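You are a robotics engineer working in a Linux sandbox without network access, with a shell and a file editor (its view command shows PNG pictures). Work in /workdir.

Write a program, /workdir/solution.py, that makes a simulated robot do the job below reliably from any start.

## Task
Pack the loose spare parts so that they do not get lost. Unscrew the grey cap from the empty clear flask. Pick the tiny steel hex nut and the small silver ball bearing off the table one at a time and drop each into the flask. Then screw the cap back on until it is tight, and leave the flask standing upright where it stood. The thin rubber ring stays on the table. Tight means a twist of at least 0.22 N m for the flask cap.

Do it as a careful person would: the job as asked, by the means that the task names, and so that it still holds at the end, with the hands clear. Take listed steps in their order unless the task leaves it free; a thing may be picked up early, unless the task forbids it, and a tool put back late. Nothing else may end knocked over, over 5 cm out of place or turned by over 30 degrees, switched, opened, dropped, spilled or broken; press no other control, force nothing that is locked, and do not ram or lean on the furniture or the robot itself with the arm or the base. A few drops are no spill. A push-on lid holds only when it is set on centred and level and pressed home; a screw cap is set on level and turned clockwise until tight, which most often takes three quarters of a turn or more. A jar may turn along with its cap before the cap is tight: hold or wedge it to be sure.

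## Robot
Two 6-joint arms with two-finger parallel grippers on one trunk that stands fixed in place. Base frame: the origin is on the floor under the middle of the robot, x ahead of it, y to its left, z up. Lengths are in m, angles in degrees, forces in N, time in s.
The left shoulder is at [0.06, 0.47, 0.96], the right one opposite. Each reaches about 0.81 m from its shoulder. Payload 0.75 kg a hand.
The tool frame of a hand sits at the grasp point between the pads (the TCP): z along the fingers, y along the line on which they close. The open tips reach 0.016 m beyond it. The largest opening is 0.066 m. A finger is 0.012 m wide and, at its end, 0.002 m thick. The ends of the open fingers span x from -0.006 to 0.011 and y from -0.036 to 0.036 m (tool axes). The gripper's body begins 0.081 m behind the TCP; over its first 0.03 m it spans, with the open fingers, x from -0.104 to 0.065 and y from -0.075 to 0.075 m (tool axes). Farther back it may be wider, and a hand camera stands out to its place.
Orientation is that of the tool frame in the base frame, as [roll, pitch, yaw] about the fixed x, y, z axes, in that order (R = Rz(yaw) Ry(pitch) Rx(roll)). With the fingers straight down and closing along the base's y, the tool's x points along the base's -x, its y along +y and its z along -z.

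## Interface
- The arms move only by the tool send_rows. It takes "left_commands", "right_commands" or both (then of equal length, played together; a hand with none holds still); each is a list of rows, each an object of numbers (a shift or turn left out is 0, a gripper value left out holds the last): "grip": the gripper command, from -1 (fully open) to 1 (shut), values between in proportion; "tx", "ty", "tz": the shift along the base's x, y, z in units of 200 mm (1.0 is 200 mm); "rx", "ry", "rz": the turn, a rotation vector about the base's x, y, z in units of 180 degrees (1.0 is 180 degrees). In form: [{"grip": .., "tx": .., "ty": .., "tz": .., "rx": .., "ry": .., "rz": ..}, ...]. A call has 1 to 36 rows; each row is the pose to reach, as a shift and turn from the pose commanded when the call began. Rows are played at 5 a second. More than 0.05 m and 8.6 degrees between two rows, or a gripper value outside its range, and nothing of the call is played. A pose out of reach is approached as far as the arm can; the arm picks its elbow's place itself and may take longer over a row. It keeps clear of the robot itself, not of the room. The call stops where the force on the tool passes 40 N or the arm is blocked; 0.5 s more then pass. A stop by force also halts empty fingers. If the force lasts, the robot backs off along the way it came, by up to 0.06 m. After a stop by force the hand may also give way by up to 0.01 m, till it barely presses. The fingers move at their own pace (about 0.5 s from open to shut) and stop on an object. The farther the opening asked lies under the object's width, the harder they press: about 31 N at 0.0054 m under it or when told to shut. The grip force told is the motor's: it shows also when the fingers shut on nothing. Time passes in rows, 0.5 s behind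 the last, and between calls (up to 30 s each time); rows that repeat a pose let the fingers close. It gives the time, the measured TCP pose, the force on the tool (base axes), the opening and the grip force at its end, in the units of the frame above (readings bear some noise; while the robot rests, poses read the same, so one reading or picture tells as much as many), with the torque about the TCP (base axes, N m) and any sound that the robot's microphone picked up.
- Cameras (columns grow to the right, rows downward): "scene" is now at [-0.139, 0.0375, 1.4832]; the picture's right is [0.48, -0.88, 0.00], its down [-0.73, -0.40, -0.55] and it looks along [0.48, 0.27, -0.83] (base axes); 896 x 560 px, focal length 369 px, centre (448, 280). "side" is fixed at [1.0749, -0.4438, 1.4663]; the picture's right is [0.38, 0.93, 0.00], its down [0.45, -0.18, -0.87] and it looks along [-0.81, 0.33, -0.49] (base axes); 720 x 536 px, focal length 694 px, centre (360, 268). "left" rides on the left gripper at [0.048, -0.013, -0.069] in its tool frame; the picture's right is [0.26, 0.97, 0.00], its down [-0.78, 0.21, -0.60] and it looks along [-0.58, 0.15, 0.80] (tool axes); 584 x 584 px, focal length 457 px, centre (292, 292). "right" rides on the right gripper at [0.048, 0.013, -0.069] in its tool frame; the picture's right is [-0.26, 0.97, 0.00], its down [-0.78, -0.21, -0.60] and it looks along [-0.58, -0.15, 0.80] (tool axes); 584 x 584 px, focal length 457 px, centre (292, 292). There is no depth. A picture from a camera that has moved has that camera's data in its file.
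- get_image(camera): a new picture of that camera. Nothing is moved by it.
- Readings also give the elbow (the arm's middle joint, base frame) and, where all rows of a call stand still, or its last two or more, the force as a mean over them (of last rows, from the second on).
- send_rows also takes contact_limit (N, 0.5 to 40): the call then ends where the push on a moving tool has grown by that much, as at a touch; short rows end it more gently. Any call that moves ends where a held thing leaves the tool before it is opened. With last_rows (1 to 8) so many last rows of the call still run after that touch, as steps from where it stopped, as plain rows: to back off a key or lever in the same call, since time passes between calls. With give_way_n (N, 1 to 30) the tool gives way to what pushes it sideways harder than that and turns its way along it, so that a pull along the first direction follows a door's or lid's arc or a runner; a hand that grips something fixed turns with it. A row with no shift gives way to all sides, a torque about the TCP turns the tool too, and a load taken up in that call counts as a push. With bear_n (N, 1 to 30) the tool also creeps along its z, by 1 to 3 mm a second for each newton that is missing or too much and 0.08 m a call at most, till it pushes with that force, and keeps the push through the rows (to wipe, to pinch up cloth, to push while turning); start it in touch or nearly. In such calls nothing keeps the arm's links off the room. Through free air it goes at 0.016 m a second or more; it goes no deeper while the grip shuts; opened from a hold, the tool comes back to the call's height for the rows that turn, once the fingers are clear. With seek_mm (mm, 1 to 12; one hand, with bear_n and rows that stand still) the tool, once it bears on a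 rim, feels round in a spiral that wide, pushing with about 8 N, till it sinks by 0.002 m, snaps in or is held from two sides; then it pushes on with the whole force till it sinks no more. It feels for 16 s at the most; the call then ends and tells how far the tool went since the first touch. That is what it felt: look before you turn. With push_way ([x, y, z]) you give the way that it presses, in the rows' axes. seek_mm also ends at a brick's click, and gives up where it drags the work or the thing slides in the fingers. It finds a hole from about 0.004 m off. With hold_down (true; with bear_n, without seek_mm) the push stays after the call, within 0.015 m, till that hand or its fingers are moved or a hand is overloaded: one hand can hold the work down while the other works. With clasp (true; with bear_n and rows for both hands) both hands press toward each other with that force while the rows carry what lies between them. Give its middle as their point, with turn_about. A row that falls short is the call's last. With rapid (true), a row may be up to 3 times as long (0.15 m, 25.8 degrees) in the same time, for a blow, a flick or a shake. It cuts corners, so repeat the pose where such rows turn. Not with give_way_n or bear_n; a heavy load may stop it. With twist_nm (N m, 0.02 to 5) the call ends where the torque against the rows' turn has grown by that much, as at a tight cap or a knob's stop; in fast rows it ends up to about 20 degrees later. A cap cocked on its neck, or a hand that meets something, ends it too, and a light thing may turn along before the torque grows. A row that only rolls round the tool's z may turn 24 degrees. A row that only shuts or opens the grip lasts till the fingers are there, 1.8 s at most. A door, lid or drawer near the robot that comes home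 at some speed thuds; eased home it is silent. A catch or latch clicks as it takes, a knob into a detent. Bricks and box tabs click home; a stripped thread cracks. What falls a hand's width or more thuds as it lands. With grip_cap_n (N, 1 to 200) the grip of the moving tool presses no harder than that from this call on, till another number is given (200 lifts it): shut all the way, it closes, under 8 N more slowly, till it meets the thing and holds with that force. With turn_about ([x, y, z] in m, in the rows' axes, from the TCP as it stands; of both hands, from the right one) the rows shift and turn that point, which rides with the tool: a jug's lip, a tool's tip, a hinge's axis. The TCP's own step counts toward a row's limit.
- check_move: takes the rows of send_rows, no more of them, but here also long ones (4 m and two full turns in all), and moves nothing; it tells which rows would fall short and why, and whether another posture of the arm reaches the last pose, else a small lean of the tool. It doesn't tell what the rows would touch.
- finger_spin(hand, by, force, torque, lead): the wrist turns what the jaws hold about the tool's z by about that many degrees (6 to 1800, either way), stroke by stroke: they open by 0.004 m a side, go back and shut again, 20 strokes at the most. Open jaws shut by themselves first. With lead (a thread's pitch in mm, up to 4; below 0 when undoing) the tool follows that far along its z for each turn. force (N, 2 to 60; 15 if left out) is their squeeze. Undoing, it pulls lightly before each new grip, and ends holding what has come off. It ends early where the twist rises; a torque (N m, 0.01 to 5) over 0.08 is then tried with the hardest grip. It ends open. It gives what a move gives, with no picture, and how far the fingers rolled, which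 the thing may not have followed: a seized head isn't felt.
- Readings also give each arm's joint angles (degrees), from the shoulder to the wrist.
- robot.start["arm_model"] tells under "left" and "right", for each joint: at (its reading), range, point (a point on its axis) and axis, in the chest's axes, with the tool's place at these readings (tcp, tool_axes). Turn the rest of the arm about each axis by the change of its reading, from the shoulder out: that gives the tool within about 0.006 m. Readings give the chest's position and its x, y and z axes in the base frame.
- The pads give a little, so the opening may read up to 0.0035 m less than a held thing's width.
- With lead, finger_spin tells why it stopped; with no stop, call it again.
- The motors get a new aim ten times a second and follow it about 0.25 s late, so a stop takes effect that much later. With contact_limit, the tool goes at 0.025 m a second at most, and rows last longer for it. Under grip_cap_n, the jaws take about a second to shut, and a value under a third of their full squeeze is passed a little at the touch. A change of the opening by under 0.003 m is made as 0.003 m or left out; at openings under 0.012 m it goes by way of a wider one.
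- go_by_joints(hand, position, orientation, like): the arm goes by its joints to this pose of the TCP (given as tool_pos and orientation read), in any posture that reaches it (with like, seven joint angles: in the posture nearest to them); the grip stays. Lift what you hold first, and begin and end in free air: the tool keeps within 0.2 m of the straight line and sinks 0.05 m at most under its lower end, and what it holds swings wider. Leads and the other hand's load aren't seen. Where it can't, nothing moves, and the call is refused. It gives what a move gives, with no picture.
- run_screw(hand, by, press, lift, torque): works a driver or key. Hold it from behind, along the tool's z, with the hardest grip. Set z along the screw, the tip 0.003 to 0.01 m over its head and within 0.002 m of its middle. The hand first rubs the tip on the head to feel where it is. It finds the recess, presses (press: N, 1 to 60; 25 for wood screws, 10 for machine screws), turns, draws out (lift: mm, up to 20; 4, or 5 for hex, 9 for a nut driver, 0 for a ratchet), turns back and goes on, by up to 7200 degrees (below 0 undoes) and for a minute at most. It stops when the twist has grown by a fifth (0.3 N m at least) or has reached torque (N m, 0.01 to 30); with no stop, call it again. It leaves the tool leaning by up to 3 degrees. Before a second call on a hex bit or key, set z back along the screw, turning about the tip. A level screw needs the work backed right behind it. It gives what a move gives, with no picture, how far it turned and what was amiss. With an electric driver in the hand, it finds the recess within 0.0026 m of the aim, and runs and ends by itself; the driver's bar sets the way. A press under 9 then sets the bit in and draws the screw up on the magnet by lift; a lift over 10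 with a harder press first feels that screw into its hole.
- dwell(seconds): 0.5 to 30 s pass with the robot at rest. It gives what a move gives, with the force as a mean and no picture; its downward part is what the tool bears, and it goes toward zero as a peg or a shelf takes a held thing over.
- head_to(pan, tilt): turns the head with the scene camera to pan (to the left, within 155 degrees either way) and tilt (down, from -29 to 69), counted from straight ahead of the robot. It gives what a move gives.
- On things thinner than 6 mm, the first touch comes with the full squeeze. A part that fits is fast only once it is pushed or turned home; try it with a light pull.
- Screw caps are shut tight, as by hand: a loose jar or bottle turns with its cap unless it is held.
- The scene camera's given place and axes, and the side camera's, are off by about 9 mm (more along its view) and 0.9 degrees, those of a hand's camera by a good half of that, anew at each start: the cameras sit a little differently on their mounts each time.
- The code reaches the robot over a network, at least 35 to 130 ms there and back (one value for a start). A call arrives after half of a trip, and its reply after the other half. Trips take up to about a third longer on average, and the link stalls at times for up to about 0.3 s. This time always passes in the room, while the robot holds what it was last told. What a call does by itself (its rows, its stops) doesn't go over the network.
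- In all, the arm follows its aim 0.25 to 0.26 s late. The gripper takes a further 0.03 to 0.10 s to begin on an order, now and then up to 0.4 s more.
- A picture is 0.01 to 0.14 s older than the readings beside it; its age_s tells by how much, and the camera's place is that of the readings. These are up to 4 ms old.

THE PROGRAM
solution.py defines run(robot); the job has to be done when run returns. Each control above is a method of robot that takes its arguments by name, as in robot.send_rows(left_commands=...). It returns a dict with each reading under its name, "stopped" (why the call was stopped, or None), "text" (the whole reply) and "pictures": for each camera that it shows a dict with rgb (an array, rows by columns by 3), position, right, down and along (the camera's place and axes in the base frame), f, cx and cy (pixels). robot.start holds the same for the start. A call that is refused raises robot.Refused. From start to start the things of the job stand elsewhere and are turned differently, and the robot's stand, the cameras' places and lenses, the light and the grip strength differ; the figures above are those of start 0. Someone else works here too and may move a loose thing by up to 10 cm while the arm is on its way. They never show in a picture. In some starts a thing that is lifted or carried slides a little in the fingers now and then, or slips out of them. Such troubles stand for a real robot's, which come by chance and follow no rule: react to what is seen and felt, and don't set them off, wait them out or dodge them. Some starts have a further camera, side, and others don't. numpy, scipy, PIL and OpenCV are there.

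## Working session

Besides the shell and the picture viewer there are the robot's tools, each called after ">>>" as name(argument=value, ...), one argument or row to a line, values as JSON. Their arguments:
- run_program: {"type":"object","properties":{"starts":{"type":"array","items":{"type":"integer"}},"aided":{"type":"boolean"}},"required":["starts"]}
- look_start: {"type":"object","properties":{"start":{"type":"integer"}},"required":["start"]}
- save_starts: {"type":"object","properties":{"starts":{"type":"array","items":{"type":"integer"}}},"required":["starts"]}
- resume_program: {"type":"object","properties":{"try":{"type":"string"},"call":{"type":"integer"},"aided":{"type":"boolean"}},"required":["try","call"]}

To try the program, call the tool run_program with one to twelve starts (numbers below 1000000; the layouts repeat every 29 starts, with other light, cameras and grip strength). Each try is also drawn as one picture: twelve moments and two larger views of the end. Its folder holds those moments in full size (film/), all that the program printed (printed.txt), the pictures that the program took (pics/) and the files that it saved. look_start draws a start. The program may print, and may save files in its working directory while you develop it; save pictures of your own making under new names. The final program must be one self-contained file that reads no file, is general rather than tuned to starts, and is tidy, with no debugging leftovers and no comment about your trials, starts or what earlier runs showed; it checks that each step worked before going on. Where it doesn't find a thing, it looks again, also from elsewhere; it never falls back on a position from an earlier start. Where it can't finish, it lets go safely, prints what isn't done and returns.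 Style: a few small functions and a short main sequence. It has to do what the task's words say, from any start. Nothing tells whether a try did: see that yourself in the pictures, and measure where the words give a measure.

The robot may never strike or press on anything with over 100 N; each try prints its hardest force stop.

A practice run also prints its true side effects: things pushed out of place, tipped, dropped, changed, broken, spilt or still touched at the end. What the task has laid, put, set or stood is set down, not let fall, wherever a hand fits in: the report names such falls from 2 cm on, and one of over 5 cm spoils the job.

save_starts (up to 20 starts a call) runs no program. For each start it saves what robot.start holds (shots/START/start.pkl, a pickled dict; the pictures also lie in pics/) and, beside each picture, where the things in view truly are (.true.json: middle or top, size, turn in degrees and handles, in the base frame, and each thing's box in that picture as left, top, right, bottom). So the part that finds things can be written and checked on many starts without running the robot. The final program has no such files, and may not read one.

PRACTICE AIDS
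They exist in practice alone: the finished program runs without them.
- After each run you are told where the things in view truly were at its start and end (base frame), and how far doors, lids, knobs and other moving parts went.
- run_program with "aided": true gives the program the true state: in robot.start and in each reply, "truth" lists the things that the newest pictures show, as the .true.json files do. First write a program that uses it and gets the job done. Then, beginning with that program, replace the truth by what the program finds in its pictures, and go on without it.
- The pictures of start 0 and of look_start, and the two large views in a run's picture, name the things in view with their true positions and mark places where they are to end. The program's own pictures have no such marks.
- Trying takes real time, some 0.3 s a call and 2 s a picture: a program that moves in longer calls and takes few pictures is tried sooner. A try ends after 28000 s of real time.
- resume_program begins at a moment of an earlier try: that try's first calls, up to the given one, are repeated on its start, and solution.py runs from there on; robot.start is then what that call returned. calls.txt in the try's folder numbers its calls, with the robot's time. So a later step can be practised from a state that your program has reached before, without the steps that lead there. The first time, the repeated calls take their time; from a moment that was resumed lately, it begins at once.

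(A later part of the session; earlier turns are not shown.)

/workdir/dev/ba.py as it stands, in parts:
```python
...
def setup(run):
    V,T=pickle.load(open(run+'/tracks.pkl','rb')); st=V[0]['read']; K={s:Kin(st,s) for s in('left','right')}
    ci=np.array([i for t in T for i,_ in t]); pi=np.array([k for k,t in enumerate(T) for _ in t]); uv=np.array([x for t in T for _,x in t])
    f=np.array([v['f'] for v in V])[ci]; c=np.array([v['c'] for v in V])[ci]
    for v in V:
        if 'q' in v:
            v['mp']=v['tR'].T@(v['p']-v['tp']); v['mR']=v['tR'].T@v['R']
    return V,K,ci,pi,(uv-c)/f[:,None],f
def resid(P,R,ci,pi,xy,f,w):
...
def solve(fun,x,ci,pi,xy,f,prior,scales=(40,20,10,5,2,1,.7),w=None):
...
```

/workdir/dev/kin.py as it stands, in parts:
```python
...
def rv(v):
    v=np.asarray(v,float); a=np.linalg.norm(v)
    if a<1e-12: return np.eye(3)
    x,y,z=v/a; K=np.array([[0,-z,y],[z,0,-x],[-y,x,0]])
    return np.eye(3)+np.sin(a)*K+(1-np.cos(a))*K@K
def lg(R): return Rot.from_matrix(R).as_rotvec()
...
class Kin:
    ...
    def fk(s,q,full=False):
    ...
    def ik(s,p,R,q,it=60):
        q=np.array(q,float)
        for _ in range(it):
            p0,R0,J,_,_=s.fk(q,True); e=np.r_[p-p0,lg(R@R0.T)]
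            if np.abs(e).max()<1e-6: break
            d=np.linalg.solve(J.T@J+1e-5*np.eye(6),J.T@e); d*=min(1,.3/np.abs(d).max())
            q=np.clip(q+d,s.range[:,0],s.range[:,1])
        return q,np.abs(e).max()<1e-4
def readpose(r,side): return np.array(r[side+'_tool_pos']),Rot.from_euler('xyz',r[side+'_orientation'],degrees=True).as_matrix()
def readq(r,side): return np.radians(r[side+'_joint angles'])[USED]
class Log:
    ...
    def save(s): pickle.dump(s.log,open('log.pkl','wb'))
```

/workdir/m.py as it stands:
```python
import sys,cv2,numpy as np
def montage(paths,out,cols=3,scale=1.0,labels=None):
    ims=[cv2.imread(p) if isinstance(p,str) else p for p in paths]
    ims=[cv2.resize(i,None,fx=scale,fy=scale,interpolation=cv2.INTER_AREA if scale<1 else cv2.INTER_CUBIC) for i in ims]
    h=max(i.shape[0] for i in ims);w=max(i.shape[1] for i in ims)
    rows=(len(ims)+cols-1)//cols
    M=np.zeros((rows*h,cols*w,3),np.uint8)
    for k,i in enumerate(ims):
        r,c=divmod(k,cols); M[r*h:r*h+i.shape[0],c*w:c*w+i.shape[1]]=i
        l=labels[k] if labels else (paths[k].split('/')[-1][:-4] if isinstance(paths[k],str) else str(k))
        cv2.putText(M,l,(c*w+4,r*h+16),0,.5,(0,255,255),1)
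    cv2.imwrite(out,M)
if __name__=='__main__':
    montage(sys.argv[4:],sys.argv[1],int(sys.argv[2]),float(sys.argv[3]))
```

```bash
cd /workdir; cat > dev/ba2.py <<'E'
from ba import *
for run in sys.argv[1:]:
    V,K,ci,pi,xy,f=setup(run); x,w,(P,R)=pickle.load(open(run+'/ba.pkl','rb'))
    r,X=resid(P,R,ci,pi,xy,f,w); good=np.bincount(pi,w>.3)>=3
    prev={}
    for i,v in enumerate(V):
        if 'q' not in v: continue
        m=(ci==i)&good[pi]; s=v['cam']; dq=v['q']-prev.get(s,v['q']); prev[s]=v['q']
        if m.sum()<25: continue
        k=K[s]; p,Rt,J,A,Pt=k.fk(v['q'],True)
        def g(d):
            Rr=rv(J[3:]@d); p1=P[i]+J[:3]@d+np.cross(J[3:]@d,P[i]-p)
            Y=(X[pi[m]]-p1)@(Rr@R[i]); return np.r_[((Y[:,:2]/Y[:,2:]-xy[m])*456/.3).ravel(),d/np.radians(.3)]
        o=least_squares(g,np.zeros(6),loss='cauchy',x_scale=.001)
        tg=np.array([-np.cross(A[j],Pt[4]*.5+p*.5-Pt[j])[2] for j in range(6)])
        print(i,s[0],m.sum(),'q',np.degrees(v['q']).round(),'res',np.degrees(o.x),'tcp mm',J[:3]@o.x*1e3,'tg',tg[3:5]*10,np.sign(dq).astype(int))
E
cd dev; python3 ba2.py ../runs/004_start0 | cut -c1-190
```

```text
2 l 95 q [ 49.   3.  67.  -0. 111.  49.] res [-0.03  0.04 -0.04 -0.    0.01 -0.02] tcp mm [ 0.24 -0.   -0.06] tg [ 0.   -0.01] [0 0 0 0 0 0]
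5 l 50 q [ 18. -12.  93.  19. 100. -11.] res [ 0.    0.02 -0.01 -0.01 -0.01 -0.01] tcp mm [ 0.11 -0.02 -0.08] tg [-0.32 -0.  ] [-1 -1  1  1 -1 -1]
6 l 61 q [ 18.   8.  52.   6. 117. -21.] res [ 0.01 -0.01 -0.01 -0.01  0.02  0.01] tcp mm [-0.13 -0.03  0.1 ] tg [-0.09  0.06] [ 1  1 -1 -1  1 -1]
7 l 89 q [29.  8. 79. 15. 75. -2.] res [-0.02  0.01 -0.03  0.02  0.02 -0.02] tcp mm [0.11 0.06 0.05] tg [-0.25  0.3 ] [ 1  1  1  1 -1  1]
8 l 97 q [32. 11. 72. 10. 73. 46.] res [-0.03  0.   -0.04  0.04  0.04 -0.02] tcp mm [0.08 0.12 0.2 ] tg [-0.17  0.39] [ 1  1 -1 -1 -1  1]
9 l 117 q [ 58. -18. 106.  -8.  73.  55.] res [ 0.07 -0.05  0.07 -0.03 -0.02  0.08] tcp mm [-0.38  0.03 -0.11] tg [0.13 0.32] [ 1 -1  1 -1 -1  1]
10 l 93 q [60. -9. 98.  2. 75. 43.] res [ 0.02  0.02  0.02 -0.02 -0.03  0.03] tcp mm [ 0.02 -0.1  -0.23] tg [-0.03  0.28] [ 1  1 -1  1  1 -1]
11 l 74 q [ 17. -10. 102.  31.  80. -26.] res [-0.07 -0.04  0.01  0.03  0.07 -0.04] tcp mm [-0.14  0.32  0.2 ] tg [-0.51  0.11] [-1 -1  1  1  1 -1]
12 l 47 q [ 19.  24.  54.  17.  90. -47.] res [ 0.01 -0.   -0.04 -0.01  0.03  0.02] tcp mm [-0.04 -0.02  0.19] tg [-0.29  0.19] [ 1  1 -1 -1  1 -1]
13 l 31 q [ 43.   6.  63.   7. 117.  18.] res [ 0.01  0.   -0.07  0.02  0.08  0.01] tcp mm [-0.18  0.02  0.35] tg [-0.09 -0.1 ] [ 1 -1  1 -1  1  1]
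14 l 35 q [ 59.  23.  40.   4. 121.  36.] res [-0.03 -0.02  0.04  0.   -0.03 -0.02] tcp mm [ 0.18  0.11 -0.06] tg [-0.06 -0.05] [ 1  1 -1 -1  1  1]
15 l 136 q [ 55. -15.  96.  -2.  77.  39.] res [ 0.02  0.01  0.01 -0.01 -0.04  0.03] tcp mm [ 0.   -0.16 -0.11] tg [0.04 0.37] [-1 -1  1 -1 -1  1]
17 l 122 q [ 69.  -6.  95. -15.  83.  48.] res [ 0.02  0.04 -0.05 -0.    0.01  0.02] tcp mm [-0.02 -0.24  0.01] tg [0.26 0.14] [ 1 -1  1 -1 -1  1]
18 l 94 q [ 72.  -5.  89. -17.  83.  71.] res [-0.    0.01 -0.06  0.01  0.05 -0.02] tcp mm [-0.03 -0.03  0.25] tg [0.28 0.23] [ 1  1 -1 -1 -1  1]
19 l 80 q [ 60.   5.  63.  -3. 115.  24.] res [ 0.06  0.02  0.02 -0.04 -0.03  0.07] tcp mm [-0.14 -0.27 -0.22] tg [ 0.05 -0.07] [-1  1 -1  1  1 -1]
20 l 74 q [ 41. -14.  79.  23.  98.  14.] res [ 0.06  0.01  0.02 -0.04 -0.04  0.02] tcp mm [-0.05 -0.19 -0.17] tg [-0.36  0.3 ] [-1 -1  1  1 -1 -1]
23 l 53 q [ 33. -24. 108.  18.  79. -28.] res [ 0.09  0.02 -0.01 -0.06 -0.04  0.08] tcp mm [-0.06 -0.28 -0.07] tg [-0.3   0.29] [ 1 -1  1 -1 -1  1]
24 l 65 q [ 40.   5.  61.  18. 111.  39.] res [-0.08 -0.02  0.01  0.03  0.03 -0.09] tcp mm [0.2  0.41 0.09] tg [-0.26  0.06] [ 1  1 -1 -1  1  1]
25 l 97 q [ 36. -14.  88.  13.  96.  18.] res [ 0.02  0.01  0.01 -0.02 -0.02  0.01] tcp mm [ 0.03 -0.09 -0.13] tg [-0.21  0.18] [-1 -1  1 -1 -1 -1]
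26 l 121 q [ 47.  14.  71. -18.  88.   5.] res [ 0.04  0.05 -0.06 -0.03  0.04  0.06] tcp mm [-0.07 -0.28 -0.06] tg [0.31 0.11] [ 1  1 -1 -1 -1 -1]
27 r 43 q [ 36. -12.  95.  10.  84.  14.] res [ 0.13  0.11 -0.09 -0.09 -0.02  0.13] tcp mm [ 0.18  0.7  -0.11] tg [-0.18  0.22] [ 1  1  1  1 -1  1]
28 r 27 q [ 48.   8.  70. -20. 105. -13.] res [-0.07 -0.07 -0.07  0.1   0.13 -0.09] tcp mm [-0.27 -0.53  0.75] tg [ 0.33 -0.02] [ 1  1 -1 -1  1 -1]
29 r 61 q [29. 16. 53. 10. 99.  1.] res [-0.    0.03 -0.02 -0.02 -0.02 -0.03] tcp mm [ 0.2  -0.01 -0.11] tg [-0.15  0.2 ] [-1  1 -1  1 -1  1]
30 r 94 q [  8. -15. 108.  20.  84. -42.] res [ 0.06 -0.02  0.05 -0.   -0.06  0.06] tcp mm [-0.09  0.28 -0.15] tg [-0.34  0.04] [-1 -1  1  1 -1 -1]
31 r 104 q [  7. -15.  98.  29.  97. -44.] res [ 0.05 -0.05 -0.01 -0.02  0.03  0.08] tcp mm [-0.32  0.13  0.24] tg [-0.48  0.01] [-1 -1 -1  1  1 -1]
32 r 33 q [ 76.  17.  48. -19. 117.  31.] res [-0.    0.05  0.05  0.02 -0.09  0.07] tcp mm [ 0.1   0.43 -0.59] tg [ 0.26 -0.01] [ 1  1 -1 -1  1  1]
33 r 103 q [ 19.  -5.  74.  12. 103. -52.] res [-0.08 -0.05  0.04  0.05  0.04 -0.05] tcp mm [-0.22 -0.41  0.06] tg [-0.2   0.14] [-1 -1  1  1 -1 -1]
35 r 31 q [ 70.  16.  69. -14.  83.  87.] res [-0.09 -0.01 -0.02  0.05  0.   -0.1 ] tcp mm [ 0.53 -0.24  0.2 ] tg [0.23 0.21] [ 1 -1  1 -1 -1  1]
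37 r 51 q [ 37. -28. 102.  -6.  97. -43.] res [-0.07  0.   -0.08  0.04  0.1  -0.07] tcp mm [-0.08 -0.21  0.37] tg [0.1  0.17] [-1 -1  1  1 -1 -1]
38 r 39 q [73. 14. 62. -7. 98. 27.] res [-0.04  0.02 -0.06  0.02  0.04 -0.04] tcp mm [ 0.26 -0.07  0.18] tg [0.12 0.1 ] [ 1  1 -1 -1  1  1]
40 r 95 q [ 27.  -3.  85.  -1.  83. -53.] res [-0.02 -0.03  0.12  0.02 -0.1  -0.02] tcp mm [-0.02 -0.09 -0.41] tg [0.02 0.26] [-1 -1  1  1 -1 -1]
41 r 125 q [ 37. -25. 104.  25.  85.  -6.] res [ 0.01 -0.06  0.09 -0.02 -0.06 -0.02] tcp mm [-0.14 -0.1  -0.26] tg [-0.41  0.27] [ 1 -1  1  1  1  1]
42 r 61 q [64. -5. 98. 11. 62. 29.] res [ 0.14 -0.06  0.11 -0.1  -0.09  0.16] tcp mm [-0.78  0.06 -0.28] tg [-0.16  0.41] [ 1  1 -1 -1 -1  1]
44 r 31 q [ 29.  -9.  80.   2. 111. -16.] res [ 0.13 -0.01  0.03 -0.05 -0.06  0.14] tcp mm [-0.13  0.48 -0.06] tg [-0.03 -0.03] [-1 -1  1 -1  1 -1]
45 r 30 q [ 23.  11.  70.  -1.  97. -53.] res [ 0.03  0.05 -0.08  0.01  0.03  0.06] tcp mm [0.06 0.35 0.05] tg [0.02 0.04] [-1  1 -1 -1 -1 -1]
46 r 40 q [ 35. -33. 120.  -2.  69.   7.] res [ 0.01  0.2  -0.13  0.03 -0.04  0.02] tcp mm [ 0.67  0.64 -0.06] tg [0.03 0.4 ] [ 1 -1  1 -1 -1  1]
47 r 81 q [ 39.   1.  85.  -9.  82. -26.] res [ 0.01  0.04 -0.05 -0.01  0.01 -0.  ] tcp mm [0.16 0.13 0.04] tg [0.16 0.21] [ 1  1 -1 -1  1 -1]
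48 r 84 q [ 18.  16.  65.  16.  94. -58.] res [-0.03 -0.03 -0.   -0.01  0.04 -0.04] tcp mm [-0.06 -0.34  0.19] tg [-0.28  0.11] [-1  1 -1  1  1 -1]
```

```bash
cd /workdir; cat > dev/fr2.py <<'E'
import sys; sys.path.insert(0,'/workdir/dev')
from kin import *
np.set_printoptions(precision=2,suppress=True,linewidth=200)
for run in sys.argv[1:]:
  L=pickle.load(open(run+'/log.pkl','rb')); st=L[0][2]
  for s in ['left','right']:
    k=Kin(st,s); p,R=readpose(st,s); A=[];b=[];qp=readq(st,s);JJ=[]
    for n,a,o in L[1:]:
        if n=='send_rows' and s+'_commands' in a:
            r=a[s+'_commands'][-1]; p=p+.2*np.array([r['tx'],r['ty'],r['tz']]); R=rv(np.pi*np.array([r['rx'],r['ry'],r['rz']]))@R
            q=readq(o,s); pm,Rm=readpose(o,s); q,_=k.ik(pm,Rm,q); qc,_=k.ik(p,R,q); pp,_,J,Ax,Pt=k.fk(q,True); Ji=np.linalg.inv(J)
            com=[None,.2*Pt[2]+.65*Pt[4]+.15*pp,.1*Pt[2]+.7*Pt[4]+.2*pp,pp,pp]
            dq=np.degrees(q-qp);qp=q
            for j in range(6):
                if abs(dq[j])>2:
                    tg=0 if j in(0,5) else -np.cross(Ax[j],com[j]-Pt[j])[2]
                    row=np.zeros(6+18); row[:6]=np.degrees(Ji[j])*1e-3; row[6+j]=np.sign(dq[j]); row[12+j]=tg; row[18+j]=np.sign(dq[j])*abs(tg)
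                    A.append(row); b.append(np.degrees(qc-q)[j]);JJ.append(j)
    A=np.array(A);b=np.array(b);JJ=np.array(JJ); x=np.linalg.solve(A.T@A+1e-4*np.eye(24),A.T@b); r=A@x-b
    print(run,s,'eps',x[:6],'\n  b',x[6:12],'g',x[12:18],'bg',x[18:],'res',np.array([r[JJ==j].std() for j in range(6)]))
E
python3 dev/fr2.py runs/004_start0 runs/004_start6
```

```text
runs/004_start0 left eps [ 0.49 -1.92 -5.92 16.79  2.9  -2.71] 
  b [ 0.14  0.74 -0.09  0.07  0.45  0.1 ] g [ 0.   -2.65 -2.4  -2.96 -7.18  0.  ] bg [  0.     0.44   1.63  -1.12 -14.14   0.  ] res [0.24 0.3  0.38 0.35 0.33 0.3 ]
runs/004_start0 right eps [ 1.05 -0.46 -2.55 -8.63  6.92  0.34] 
  b [ 0.09  0.22  1.23  0.06  0.25 -0.01] g [ 0.   -3.46 -0.87 -8.24 -8.6   0.  ] bg [ 0.    2.47 -3.29 -5.88 -3.49  0.  ] res [0.25 0.17 0.2  0.31 0.35 0.27]
runs/004_start6 left eps [-0.01 -0.23 -7.17 17.84  5.36 -1.7 ] 
  b [0.11 0.41 0.09 0.12 0.36 0.21] g [ 0.   -2.67 -2.94 -4.79 -4.14  0.  ] bg [ 0.    1.58  1.26 -2.14 -6.84  0.  ] res [0.26 0.28 0.42 0.3  0.35 0.23]
runs/004_start6 right eps [ -0.63  -1.97  -5.56 -15.23  15.05  -2.1 ] 
  b [ 0.14  0.85  1.64 -0.1   0.27  0.15] g [  0.    -2.79  -3.81  -4.71 -12.3    0.  ] bg [ 0.    0.6  -3.61  5.61 -9.35  0.  ] res [0.29 0.37 0.62 0.31 0.41 0.31]
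```

```bash
cd /workdir; cat > solution.py <<'E'
import sys; sys.path.insert(0,'/workdir/dev')
from kin import *
np.set_printoptions(precision=2,suppress=True,linewidth=200)
def run(robot):
    robot=Log(robot)
    try: main(robot)
    finally: robot.save()
def main(robot):
    s='left'; k=Kin(robot.start,s); Q=[readq(robot.start,s)]
    def go(q1,hold=0,**kw):
        q0=Q[0];p0,R0=k.fk(q0)
        for n in range(1,37):
            P=[k.fk(q0+(q1-q0)*i/n) for i in range(n+1)]
            if all(np.linalg.norm(a[0]-b[0])<.045 and np.linalg.norm(lg(b[1]@a[1].T))<np.radians(8) for a,b in zip(P,P[1:])): break
        Q[0]=q1
        r=[dict(zip(['tx','ty','tz','rx','ry','rz'],map(float,np.r_[(p-p0)/.2,lg(R@R0.T)/np.pi]))) for p,R in P[1:]]
        o=robot.send_rows(left_commands=r+[r[-1]]*hold,**kw)
        q=k.ik(*readpose(o,s),readq(o,s))[0]
        return q,o
    D=np.diag([-1.,1,-1])
    go(k.ik(np.array([.48,.22,.95]),rv([0,0,-.5])@D,Q[0])[0])
    for j,step in [(0,.12),(1,.25),(4,.15)]:
        q0=None;out=[]
        for d in [1]*10+[-1]*12:
            q,o=go(Q[0]+np.radians(d*step)*np.eye(6)[j]); q0=q if q0 is None else q0
            tau=k.fk(q,True)[2].T@np.r_[o['left_wrist_force'],o['left_wrist_torque']]
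            out.append([np.degrees(q-q0)[j],np.degrees(Q[0]-q)[j],tau[j]])
        print(j);print(np.array(out).T)
    # what a stop does to the command
    p,R=k.fk(Q[0])
    q,o=go(k.ik(np.array([.48,.24,.85]),R,Q[0])[0]); print(o['left_tool_pos'],o['left_wrist_force'])
    o=robot.send_rows(left_commands=[{'grip':.3}]); print(o['left_grip_width'],o['time'])
    o=robot.send_rows(left_commands=[{'tz':-.01*i/.2} for i in range(1,7)],contact_limit=8); print(o['text'],o['stopped'])
    for d in [0,.002,.002,.004,.004,.01,.02,-.02,-.01,-.004,-.004,-.004,-.004,-.004,.05]:
        o=robot.send_rows(left_commands=[{'tz':d/.2*.5},{'tz':d/.2}]); print(d,o['left_tool_pos'],o['left_orientation'],o['left_wrist_force'],o['stopped'])
    for g in [.6,.8,1,0,-.5,-1]:
        o=robot.send_rows(left_commands=[{'grip':g}]); print(g,o['left_grip_width'],o['left_grasp_force'],o['time']); robot.get_image(camera='left')
E
```

```text
(no output)
```

>>> run_program(
  starts=[0],
)

```text
start 0: the program ran to its end; ended at 78 s after 97 calls; force stops 0; side effects: none; picture: runs/005_start0/film.png
truly, at the start (base frame, m): water flask middle [0.466, 0.112, 0.887], turned -174.0 degrees; small ball bearing middle [0.399, 0.247, 0.804], turned -53.0 degrees; steel nut middle [0.592, 0.061, 0.802], turned 111.0 degrees; flask cap middle [0.466, 0.112, 0.959], turned -174.0 degrees
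truly, at the end (base frame, m): water flask middle [0.466, 0.112, 0.887], turned -174.0 degrees; small ball bearing middle [0.399, 0.247, 0.804], turned -53.0 degrees; steel nut middle [0.592, 0.061, 0.802], turned 111.0 degrees; flask cap middle [0.466, 0.112, 0.959], turned -174.0 degrees; o-ring middle [0.58, -0.081, 0.801], turned -90.0 degrees; parts bin middle [0.805, 0.205, 0.863], turned -90.0 degrees; blue screw tray middle [0.82, 0.4, 0.831], turned -90.0 degrees
-1.31 -2.7  -2.74 -0.5  -1.27 -1.49 -0.46 -0.19 -2.52 -0.63 -0.66  0.22 -0.2  -0.21 -0.7 ]]
[0.4773, 0.2411, 0.8549] [1.4, -1.4, 5.1]
0.0231 55.0
time: 57.6
left_tool_pos: [0.4772, 0.2413, 0.8172]
left_orientation: [-178.9, 1.2, 151.5]
left_wrist_force: [-9.2, 4.8, -1.5]
left_wrist_torque: [-0.18, -0.43, -0.02]
left_grip_width: 0.0231
left_grasp_force: 0.0
left_joint angles: [28.3, 33.9, 0.0, 88.0, 1.3, 56.9, -1.0]
left_elbow: [0.251, 0.367, 1.176]
right_tool_pos: [0.3009, -0.4698, 1.1582]
right_orientation: [-179.7, -0.3, -179.8]
right_wrist_force: [-0.3, -0.2, 0.5]
right_wrist_torque: [-0.01, 0.02, -0.02]
right_grip_width: 0.066
right_grasp_force: 0.0
right_joint angles: [0.3, -19.2, 0.0, 90.7, -0.3, 108.8, 0.0]
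right_elbow: [0.017, -0.47, 1.2628]
left joints allow a turn about the tool's z of: [170.0, -170.0]
chest position: [0.0, -0.0, 0.96]
chest axes: [[1.0, 0.0, 0.0], [0.0, 1.0, 0.0], [0.0, 0.0, 1.0]]
head pan, tilt: [28.9, 56.5]
stopped in row 5 (left hand): the force on the tool changed by as much as was asked; the commanded pose now lies on the row's line, as far along as the tool got stopped in row 5 (left hand): the force on the tool changed by as much as was asked; the commanded pose now lies on the row's line, as far along as the tool got
0 [0.4772, 0.2413, 0.8173] [-178.9, 1.2, 151.5] [-7.7, 3.5, -1.1] None
0.002 [0.4762, 0.2418, 0.8174] [-178.9, 0.9, 151.5] [-8.4, 3.8, -1.5] None
0.002 [0.4759, 0.242, 0.8176] [-178.9, 0.8, 151.5] [-3.8, 3.4, -2.9] None
0.004 [0.4752, 0.2424, 0.8176] [-178.9, 0.5, 151.5] [0.2, 0.9, -4.9] None
0.004 [0.4739, 0.243, 0.8187] [-178.9, 0.0, 151.5] [-2.1, 1.9, -7.1] None
0.01 [0.4731, 0.2435, 0.8236] [-178.9, -0.5, 151.5] [1.3, -0.1, -10.4] None
0.02 [0.4748, 0.2425, 0.8445] [-178.8, -0.5, 151.5] [1.6, -0.5, -9.3] None
-0.02 [0.4776, 0.2409, 0.8401] [-178.9, 1.2, 151.5] [8.2, -5.0, 1.7] None
-0.01 [0.4801, 0.2395, 0.8377] [-178.9, 2.2, 151.6] [2.1, 0.0, 5.8] None
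-0.004 [0.4803, 0.2395, 0.8334] [-178.9, 2.2, 151.6] [2.8, -1.6, 6.5] None
-0.004 [0.4803, 0.2395, 0.8297] [-178.9, 2.2, 151.6] [1.7, -1.0, 6.1] None
-0.004 [0.4806, 0.2393, 0.8265] [-178.9, 2.2, 151.6] [2.5, -0.8, 6.1] None
-0.004 [0.4801, 0.2393, 0.8219] [-178.9, 2.2, 151.6] [2.3, -0.6, 6.1] None
-0.004 [0.4802, 0.2395, 0.8178] [-178.9, 2.2, 151.6] [2.2, -1.4, 5.7] None
0.05 [0.4741, 0.2428, 0.8441] [-178.8, -0.4, 151.5] [0.6, 1.0, -8.9] None
0.6 0.0129 0.0 73.0
0.8 0.0059 0.1 74.0
1 0.0 23.5 74.9
0 0.033 0.0 75.9
-0.5 0.0488 0.0 77.0
-1 0.066 0.1 78.0
```

```bash
cd /workdir; R=$(ls -d runs/*_start0 | tail -1); echo $R; grep -v "^right_\|^chest\|elbow" $R/printed.txt; python3 m.py v/a.png 3 0.8 $(ls $R/pics/*_left.png | tail -6)
```

```text
runs/005_start0
0
[[ 0.   -0.    0.05  0.15  0.29  0.46  0.67  0.71  0.81  0.91  0.92  0.92  0.92  0.85  0.74  0.62  0.4   0.29  0.14 -0.01 -0.15 -0.17]
 [ 0.42  0.54  0.61  0.63  0.61  0.55  0.47  0.55  0.57  0.58  0.45  0.33  0.21  0.16  0.16  0.16  0.25  0.24  0.28  0.3   0.33  0.22]
 [ 0.24  0.02 -0.09 -0.3  -0.22 -0.21 -0.04 -0.71 -0.27 -0.4  -0.37 -0.12  0.65  0.32 -0.31  0.17  0.46  0.15  0.41  0.29  0.42  0.12]]
1
[[ 0.    0.04  0.44  0.51  0.49  0.99  1.    1.5   1.7   1.66  1.64  1.7   1.76  1.73  1.73  1.7   1.69  1.67  1.68  1.66  1.65  1.34]
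 [ 0.64  0.84  0.69  0.88  1.14  0.89  1.14  0.88  0.94  1.22  0.99  0.69  0.37  0.16 -0.09 -0.31 -0.55 -0.79 -1.04 -1.27 -1.52 -1.45]
 [-1.94 -1.66  1.47 -1.83 -2.59  0.86 -1.57  0.94  0.89 -2.55  0.15  2.26  1.21 -1.88  0.93  0.07  2.36  1.75  2.18 -0.78  1.88  0.59]]
4
[[ 0.    0.36  0.36  0.36  0.38  0.44  1.02  1.08  0.96  1.16  1.42  1.5   1.39  1.43  1.22  0.68  0.57  0.62  0.53  0.44  0.49  0.36]
 [ 0.56  0.35  0.49  0.65  0.78  0.87  0.44  0.52  0.79  0.75  0.34  0.11  0.07 -0.13 -0.07  0.33  0.29  0.08  0.02 -0.03 -0.24 -0.25]
 [-3.03 -0.94 -4.45 -4.28 -3.57 -2.29 -0.4  -1.31 -2.7  -2.74 -0.5  -1.27 -1.49 -0.46 -0.19 -2.52 -0.63 -0.66  0.22 -0.2  -0.21 -0.7 ]]
[0.4773, 0.2411, 0.8549] [1.4, -1.4, 5.1]
0.0231 55.0
time: 57.6
left_tool_pos: [0.4772, 0.2413, 0.8172]
left_orientation: [-178.9, 1.2, 151.5]
left_wrist_force: [-9.2, 4.8, -1.5]
left_wrist_torque: [-0.18, -0.43, -0.02]
left_grip_width: 0.0231
left_grasp_force: 0.0
left_joint angles: [28.3, 33.9, 0.0, 88.0, 1.3, 56.9, -1.0]
left joints allow a turn about the tool's z of: [170.0, -170.0]
head pan, tilt: [28.9, 56.5]
stopped in row 5 (left hand): the force on the tool changed by as much as was asked; the commanded pose now lies on the row's line, as far along as the tool got stopped in row 5 (left hand): the force on the tool changed by as much as was asked; the commanded pose now lies on the row's line, as far along as the tool got
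0 [0.4772, 0.2413, 0.8173] [-178.9, 1.2, 151.5] [-7.7, 3.5, -1.1] None
0.002 [0.4762, 0.2418, 0.8174] [-178.9, 0.9, 151.5] [-8.4, 3.8, -1.5] None
0.002 [0.4759, 0.242, 0.8176] [-178.9, 0.8, 151.5] [-3.8, 3.4, -2.9] None
0.004 [0.4752, 0.2424, 0.8176] [-178.9, 0.5, 151.5] [0.2, 0.9, -4.9] None
0.004 [0.4739, 0.243, 0.8187] [-178.9, 0.0, 151.5] [-2.1, 1.9, -7.1] None
0.01 [0.4731, 0.2435, 0.8236] [-178.9, -0.5, 151.5] [1.3, -0.1, -10.4] None
0.02 [0.4748, 0.2425, 0.8445] [-178.8, -0.5, 151.5] [1.6, -0.5, -9.3] None
-0.02 [0.4776, 0.2409, 0.8401] [-178.9, 1.2, 151.5] [8.2, -5.0, 1.7] None
-0.01 [0.4801, 0.2395, 0.8377] [-178.9, 2.2, 151.6] [2.1, 0.0, 5.8] None
-0.004 [0.4803, 0.2395, 0.8334] [-178.9, 2.2, 151.6] [2.8, -1.6, 6.5] None
-0.004 [0.4803, 0.2395, 0.8297] [-178.9, 2.2, 151.6] [1.7, -1.0, 6.1] None
-0.004 [0.4806, 0.2393, 0.8265] [-178.9, 2.2, 151.6] [2.5, -0.8, 6.1] None
-0.004 [0.4801, 0.2393, 0.8219] [-178.9, 2.2, 151.6] [2.3, -0.6, 6.1] None
-0.004 [0.4802, 0.2395, 0.8178] [-178.9, 2.2, 151.6] [2.2, -1.4, 5.7] None
0.05 [0.4741, 0.2428, 0.8441] [-178.8, -0.4, 151.5] [0.6, 1.0, -8.9] None
0.6 0.0129 0.0 73.0
0.8 0.0059 0.1 74.0
1 0.0 23.5 74.9
0 0.033 0.0 75.9
-0.5 0.0488 0.0 77.0
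-1 0.066 0.1 78.0
```

View /workdir/v/a.png

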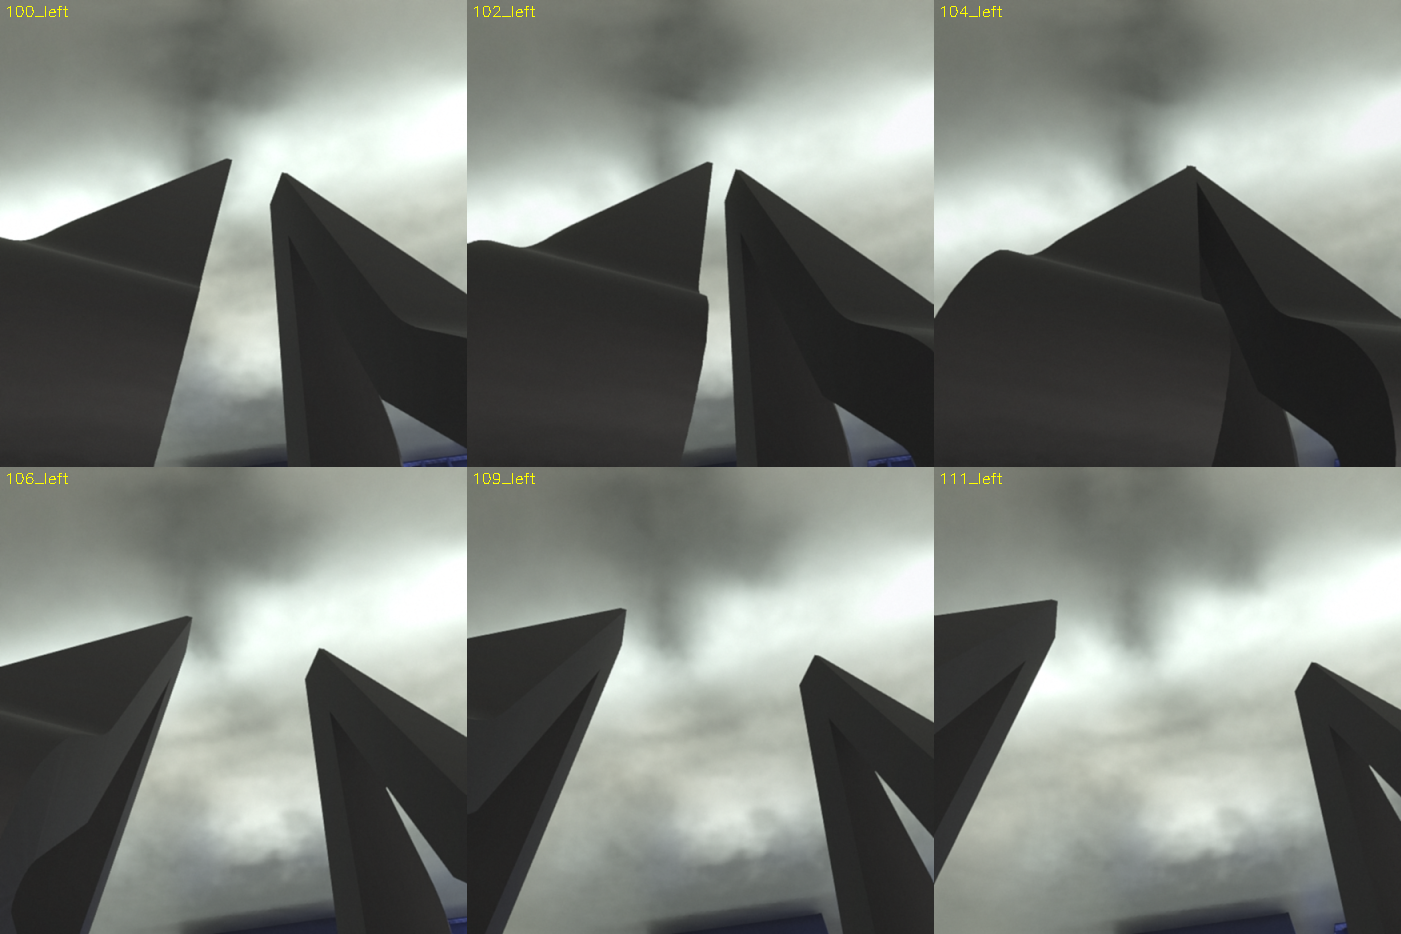

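```bash
cd /workdir; cat > dev/motion.py <<'E'
import itertools
import numpy as np
import cv2
from scipy.spatial.transform import Rotation

UP = np.array([0.0, 0.0, 1.0])
SIDES = ("left", "right")
JOINTS = [0, 1, 3, 4, 5, 6]      # the third entry of a joint reading is a dummy
FULL_OPEN = 0.066


class Trouble(Exception):
    """A step cannot be finished."""


def unit(v):
    return np.asarray(v, float) / np.linalg.norm(v)


def turn(vector):
    """Rotation matrix of a rotation vector."""
    return cv2.Rodrigues(np.asarray(vector, float))[0]


def turn_vector(matrix):
    return Rotation.from_matrix(matrix).as_rotvec()


def tool_axes(heading, lean=0.0, spin=0.0):
    """Fingers down and leaning toward the heading, then spun about their own axis."""
    return turn(UP * heading) @ turn([0, np.pi - lean, 0]) @ turn(UP * spin)


class Arm:
    """Kinematics and motion of one arm. Poses are true ones: readings plus calibrated errors."""

    def __init__(self, rig, side):
        model, chest = rig.robot.start["arm_model"][side], np.array(rig.robot.start["chest position"])
        self.rig, self.side = rig, side
        self.at = np.radians(model["at"])[JOINTS]
        self.axes = np.array([unit(model["axis"][j]) for j in JOINTS])
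        self.points = np.array(model["point"])[JOINTS] + chest
        self.limits = np.radians(model["range"])[JOINTS].T
        self.tcp = np.array(model["tcp"]) + chest
        self.frame = Rotation.from_matrix(np.transpose(model["tool_axes"])).as_matrix()
        self.shoulder = self.points[1]
        self.errors = np.zeros(15)   # joint offsets (6), sag (3), camera shift (3) and turn (3)
        self.lead = np.zeros(6)      # how far the command stands ahead of each joint

    def chain(self, q):
        """Tool pose for these joint angles, with the joints' axes and points."""
        rot, shift, axes, points = np.eye(3), np.zeros(3), [], []
        for axis, point, angle in zip(self.axes, self.points, q - self.at):
            axes.append(rot @ axis)
            points.append(rot @ point + shift)
            step = turn(axis * angle)
            shift, rot = shift + rot @ (point - step @ point), rot @ step
        return rot @ self.tcp + shift, rot @ self.frame, np.array(axes), np.array(points)

    def levers(self, q):
        """Lever of the arm's weight about each joint."""
        p, _, axes, points = self.chain(q)
        return -np.cross(axes, (p + points[4]) / 2 - points)[:, 2]

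    def bend(self, q, errors=None):
        """True joint angles less their readings."""
        errors = self.errors if errors is None else errors
        bend = errors[:6].copy()
        bend[[1, 2, 4]] += errors[6:9] * self.levers(q)[[1, 2, 4]]
        return bend

    def pose(self, q=None, errors=None):
        q = self.q if q is None else q
        return self.chain(q + self.bend(q, errors))[:2]

    def invert(self, p, rot, q):
        """Joint angles near q whose chain gives this pose, or None."""
        for _ in range(40):
            p0, rot0, axes, points = self.chain(q)
            miss = np.r_[p - p0, turn_vector(rot @ rot0.T)]
            if np.abs(miss).max() < 2e-5:
                return q
            jac = np.hstack([np.cross(axes, p0 - points), axes]).T
            step = np.linalg.solve(jac.T @ jac + 1e-5 * np.eye(6), jac.T @ miss)
            q = np.clip(q + step * min(1, 0.3 / np.abs(step).max()), self.limits[0] - 0.1, self.limits[1] + 0.1)
        return None

    def solve(self, p, rot, seed=None):
        """Joint readings at which the tool truly has this pose, or None if it is out of easy reach."""
        seed = self.q if seed is None else seed
        true = self.invert(np.asarray(p, float), rot, seed + self.bend(seed))
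        if true is None:
            return None
        q = true - self.bend(true)
        easy = np.all(q > self.limits[0] + 0.05) and np.all(q < self.limits[1] - 0.05) and q[2] > 0.5
        return q if easy else None

    def read(self, reply):
        rough = np.radians(reply[self.side + "_joint angles"])[JOINTS]
        rot = Rotation.from_euler("xyz", reply[self.side + "_orientation"], degrees=True).as_matrix()
        fine = self.invert(np.array(reply[self.side + "_tool_pos"]), rot, rough)
        self.q = fine if fine is not None and np.abs(fine - rough).max() < 0.004 else rough
        self.width = reply[self.side + "_grip_width"]
        self.force = np.array(reply[self.side + "_wrist_force"])
        self.twist = float(np.dot(reply[self.side + "_wrist_torque"], rot[:, 2]))

    def friction(self, q):
        """How far the command leads each joint while it slides."""
        return np.radians([0.12, 0.45 + 1.2 * abs(self.levers(q)[1]), 0.3, 0.17, 0.25, 0.1])

    def follow(self, path, grip=None, rest=1, **options):
        """Plays joint readings as rows, leading each joint by its friction."""
        lead, last, aims = self.lead, self.q, []
        p0, rot0 = self.chain(self.q + lead)[:2]
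        for q in path:
            way = np.sign(q - last) * (np.abs(q - last) > 5e-4)
            lead = np.where(way == 0, lead, way * np.maximum(self.friction(q), way * lead))
            aims.append(q + lead)
            last = q
        rows = []
        for aim in aims + aims[-1:] * rest:
            p, rot = self.chain(aim)[:2]
            row = np.r_[(p - p0) / 0.2, turn_vector(rot @ rot0.T) / np.pi]
            rows.append(dict(zip(("tx", "ty", "tz", "rx", "ry", "rz"), row.tolist())))
        if grip is not None:
            rows[0]["grip"] = 1 - 2 * min(grip, FULL_OPEN) / FULL_OPEN
        reply = self.rig.call("send_rows", **{self.side + "_commands": rows}, **options)
        stuck = self.friction(self.q) * 1.15 + np.radians(0.12)
        self.lead = np.zeros(6) if reply["stopped"] else np.clip(aims[-1] - self.q, -stuck, stuck)
        return reply

    def swing(self, goal, pace=1.0, **options):
        """Moves straight in joint space."""
        for count in range(1, 200):
            path = np.linspace(self.q, goal, count + 1)
            poses = [self.chain(q)[:2] for q in path]
            if all(np.linalg.norm(a[0] - b[0]) < 0.03 * pace and np.linalg.norm(turn_vector(a[1] @ b[1].T)) < 0.1 * pace
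                   for a, b in zip(poses, poses[1:])):
                break
        for first in range(1, count + 1, 34):
            reply = self.follow(path[first:first + 34], **options)
        return reply

    def line(self, p, rot=None, step=0.02, **options):
        """Moves the tool along a straight line, by this step a row."""
        p0, rot0 = self.pose()
        change = turn_vector((rot0 if rot is None else rot) @ rot0.T)
        count = int(min(34, max(1, np.ceil(np.linalg.norm(p - p0) / step), np.ceil(np.linalg.norm(change) / 0.09))))
        path = [self.q]
        for part in np.arange(1, count + 1) / count:
            path.append(self.solve(p0 + part * (p - p0), turn(part * change) @ rot0, path[-1]))
            if path[-1] is None:
                raise Trouble(f"the {self.side} arm does not reach {np.round(p, 3)}")
        return self.follow(path[1:], **options)

    def settle(self, p, rot, within=0.001, height=0.003, tries=6):
        """Corrects what friction left of a move, with as few joints as will do."""
        least = np.radians([0.06, 0.3, 0.2, 0.15, 0.35, 0.3])
        weight = np.r_[1 / within, 1 / within, 1 / height, 50, 50, 30]
        for _ in range(tries):
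            p0, rot0, axes, points = self.chain(self.q + self.bend(self.q))
            miss = np.r_[p - p0, turn_vector(rot @ rot0.T)] * weight
            if max(np.hypot(*miss[:2]), abs(miss[2]), np.hypot(*miss[3:5])) < 1:
                return True
            jac = np.hstack([np.cross(axes, p0 - points), axes]).T * weight[:, None]
            options = []
            for used in itertools.product((0, 1), repeat=6):
                step = np.linalg.lstsq(jac * used, miss, rcond=None)[0]
                step = np.sign(step) * np.maximum(np.abs(step), least) * used
                scatter = np.sum((jac * least * used / 2) ** 2)
                options.append((np.sum((miss - jac @ step) ** 2) + scatter + 10 * (not any(used)), step))
            self.follow([self.q + min(options, key=lambda option: option[0])[1]], rest=0)
        return False

    def grip(self, opening, **options):
        return self.follow([self.q], grip=opening, **options)


class Rig:
    def __init__(self, robot):
        self.robot = robot
        self.arms = {side: Arm(self, side) for side in SIDES}
        for arm in self.arms.values():
            arm.read(robot.start)

    def call(self, name, **arguments):
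        reply = getattr(self.robot, name)(**arguments)
        if "left_tool_pos" in reply:
            for arm in self.arms.values():
                arm.read(reply)
        return reply
E
cat > dev/util.py <<'E'
import pickle, numpy as np
np.set_printoptions(precision=4,suppress=True,linewidth=200)
class Log:
    "records every call"
    def __init__(s,robot): s.r=robot; s.start=robot.start; s.Refused=robot.Refused; s.log=[('start',{},robot.start)]
    def __getattr__(s,n):
        f=getattr(s.r,n)
        def g(**k):
            o=f(**k); s.log.append((n,k,o)); return o
        return g
    def save(s): pickle.dump(s.log,open('log.pkl','wb'))
    def truth(s):
        for n,k,o in s.log[::-1]:
            if 'truth' in o: return {t['name']:t for t in o['truth']}
def logged(main):
    def run(robot):
        robot=Log(robot)
        try: main(robot)
        finally: robot.save()
    return run
def offline_cal(rig,run):
    x=pickle.load(open(run+'/ba.pkl','rb'))[0]
    for a,y in zip(rig.arms.values(),(x[:15],x[15:30])): a.errors=np.r_[y[:6],y[12:15],y[6:12]]
E
cat > solution.py <<'E'
import sys; sys.path.insert(0,'/workdir/dev')
from motion import *
from util import *
@logged
def run(robot):
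    rig=Rig(robot); offline_cal(rig,'/workdir/runs/004_start0'); W,H=rig.arms['left'],rig.arms['right']
    def head(a,p): return np.arctan2(*(p-a.shoulder)[1::-1])
    def show(tag,a,p=None,R=None):
        p1,R1=a.pose(); print(len(robot.log)-1,tag,a.side,p1,'err mm',None if p is None else ((p1-p)*1e3).round(1),None if R is None else np.degrees(turn_vector(R1@R.T)).round(1),'w',a.width,'F',a.force,'tw %.2f'%a.twist)
    def truth():
        robot.get_image(camera='side'); t=robot.truth(); print('   ',[(k[-5:],v['centre'],v['yaw'],v['tilt']) for k,v in t.items() if 'flask' in k])
    F=np.array([.466,.112,.885]); R=tool_axes(head(H,F),np.radians(81)); pre=F-R[:,2]*.07
    H.swing(H.solve(pre+[0,0,.1],R)); H.line(pre,R); show('pre',H,pre,R); H.settle(pre,R); show('pre',H,pre,R); robot.get_image(camera='right')
    H.line(F,R,step=.01); show('at',H,F,R); H.settle(F,R); show('at',H,F,R)
    H.grip(0,rest=4); show('grip',H,F,R); truth(); robot.get_image(camera='right')
    G=np.array([.43,.14,.885]); R2=tool_axes(head(H,G),np.radians(81))
    H.line(F+UP*.02,R,step=.007); H.line(G+UP*.02,R2,step=.01); show('carry',H,G,R2); truth()
    H.line(G-UP*.002,R2,step=.005); show('down',H,G,R2); truth()
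    p,Rr=H.pose(); C=np.array([*robot.truth()['flask cap']['centre'][:2],.966])
    Rw=tool_axes(head(W,C),0,np.radians(0)); pre=C+UP*.045
    W.swing(W.solve(pre+UP*.03,Rw)); W.line(pre,Rw); show('pre',W,pre,Rw); W.settle(pre,Rw); show('pre',W,pre,Rw); robot.get_image(camera='left')
    Rw=tool_axes(head(W,C),0,np.radians(150)); W.swing(W.solve(pre,Rw,W.q*[1,1,1,1,1,0]-[0,0,0,0,0,2.6])); W.settle(pre,Rw); show('pre',W,pre,Rw); robot.get_image(camera='left')
    W.line(C,Rw,step=.01); show('at',W,C,Rw); W.settle(C,Rw); show('at',W,C,Rw); truth(); robot.get_image(camera='left'); robot.get_image(camera='right')
    W.grip(0,rest=4); show('grip',W,C,Rw); truth()
    for d in [2,2,2,2,2,3,3,4,10,30,30,30,30,30,30,30,30,30]:
        n=int(np.ceil(d/5)); q=W.q.copy()
        W.follow([q+np.radians([0,0,0,0,0,d])*(i+1)/n for i in range(n)]); show('turn %.1f'%np.degrees(W.q[5]),W,C)
        if d>=10: truth()
    robot.get_image(camera='left'); robot.get_image(camera='right')
E
```

```text
(no output)
```

>>> run_program(
  starts=[0],
  aided=true,
)

```text
start 0: the program ran to its end; ended at 68 s after 65 calls; force stops 0; side effects: water flask is still touched; water flask/cap is still touched; picture: runs/006_start0/film.png
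truly, at the start (base frame, m): water flask middle [0.466, 0.112, 0.887], turned -174.0 degrees; small ball bearing middle [0.399, 0.247, 0.804], turned -53.0 degrees; steel nut middle [0.592, 0.061, 0.802], turned 111.0 degrees; flask cap middle [0.466, 0.112, 0.959], turned -174.0 degrees
truly, at the end (base frame, m): water flask middle [0.429, 0.137, 0.888], turned -170.0 degrees; small ball bearing middle [0.399, 0.247, 0.804], turned -53.0 degrees; steel nut middle [0.592, 0.061, 0.802], turned 111.0 degrees; flask cap middle [0.427, 0.133, 0.964], turned 134.0 degrees; o-ring middle [0.58, -0.081, 0.801], turned -90.0 degrees; parts bin middle [0.805, 0.205, 0.863], turned -90.0 degrees
8] None w 0.0416 F [-5.8  6.5  0. ] tw 0.48
40 turn -142.6 left [0.4293 0.1368 0.9642] err mm [-0.7 -0.2 -1.8] None w 0.0416 F [-3.5  4.2  1.2] tw 0.40
41 turn -139.1 left [0.4294 0.1368 0.9643] err mm [-0.6 -0.2 -1.7] None w 0.0416 F [ 2.9 -1.   5.5] tw 0.33
42 turn -135.6 left [0.4295 0.137  0.9644] err mm [-0.5  0.  -1.6] None w 0.0416 F [-3.4  3.9  1. ] tw 0.35
43 turn -130.7 left [0.4295 0.1371 0.9644] err mm [-0.5  0.1 -1.6] None w 0.0416 F [ 1.8 -0.3  4.6] tw 0.24
44 turn -119.5 left [0.4294 0.1376 0.9646] err mm [-0.6  0.6 -1.4] None w 0.0416 F [-5.7  6.5 -0.1] tw 0.08
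    [('flask', [0.43, 0.136, 0.887], -170.0, 1), ('k cap', [0.43, 0.137, 0.96], -139.0, 1)]
46 turn -88.9 left [0.4289 0.1386 0.9651] err mm [-1.1  1.6 -0.9] None w 0.0416 F [-16.6  15.1   0.4] tw 0.05
    [('flask', [0.431, 0.136, 0.887], -170.0, 1), ('k cap', [0.431, 0.137, 0.96], -108.0, 1)]
48 turn -58.3 left [0.4271 0.138  0.9655] err mm [-2.9  1.  -0.5] None w 0.0416 F [-17.7  15.7   0.6] tw 0.13
    [('flask', [0.432, 0.135, 0.887], -170.0, 1), ('k cap', [0.431, 0.135, 0.961], -78.0, 1)]
50 turn -27.6 left [0.426  0.1353 0.9661] err mm [-4.  -1.7  0.1] None w 0.0416 F [-15.6  13.6  -0.2] tw 0.09
    [('flask', [0.433, 0.134, 0.887], -170.0, 2), ('k cap', [0.431, 0.133, 0.961], -48.0, 2)]
52 turn 3.1 left [0.4249 0.1319 0.967 ] err mm [-5.1 -5.1  1. ] None w 0.0416 F [-11.9  10.1  -2.1] tw 0.10
    [('flask', [0.434, 0.133, 0.888], -171.0, 3), ('k cap', [0.431, 0.13, 0.962], -18.0, 3)]
54 turn 33.5 left [0.424  0.1298 0.9671] err mm [-6.  -7.2  1.1] None w 0.0416 F [-17.6  12.8  -4.5] tw 0.12
    [('flask', [0.434, 0.134, 0.888], -171.0, 4), ('k cap', [0.431, 0.129, 0.962], 13.0, 4)]
56 turn 63.6 left [0.4234 0.1282 0.9674] err mm [-6.6 -8.8  1.4] None w 0.0416 F [-16.8   8.3  -4.7] tw 0.13
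    [('flask', [0.432, 0.135, 0.888], -171.0, 4), ('k cap', [0.43, 0.13, 0.963], 43.0, 4)]
58 turn 93.6 left [0.4232 0.1277 0.9676] err mm [-6.8 -9.3  1.6] None w 0.0416 F [-16.8   7.1  -2.7] tw 0.09
    [('flask', [0.431, 0.136, 0.888], -171.0, 4), ('k cap', [0.429, 0.131, 0.963], 73.0, 4)]
60 turn 123.4 left [0.4241 0.1287 0.9679] err mm [-5.9 -8.3  1.9] None w 0.0416 F [-13.5   6.6  -0.8] tw 0.04
    [('flask', [0.43, 0.136, 0.888], -171.0, 3), ('k cap', [0.428, 0.132, 0.963], 103.0, 4)]
62 turn 153.4 left [0.4245 0.1298 0.9683] err mm [-5.5 -7.2  2.3] None w 0.0416 F [-17.1  11.   -4.1] tw 0.05
    [('flask', [0.429, 0.137, 0.888], -170.0, 3), ('k cap', [0.427, 0.133, 0.964], 134.0, 4)]
```

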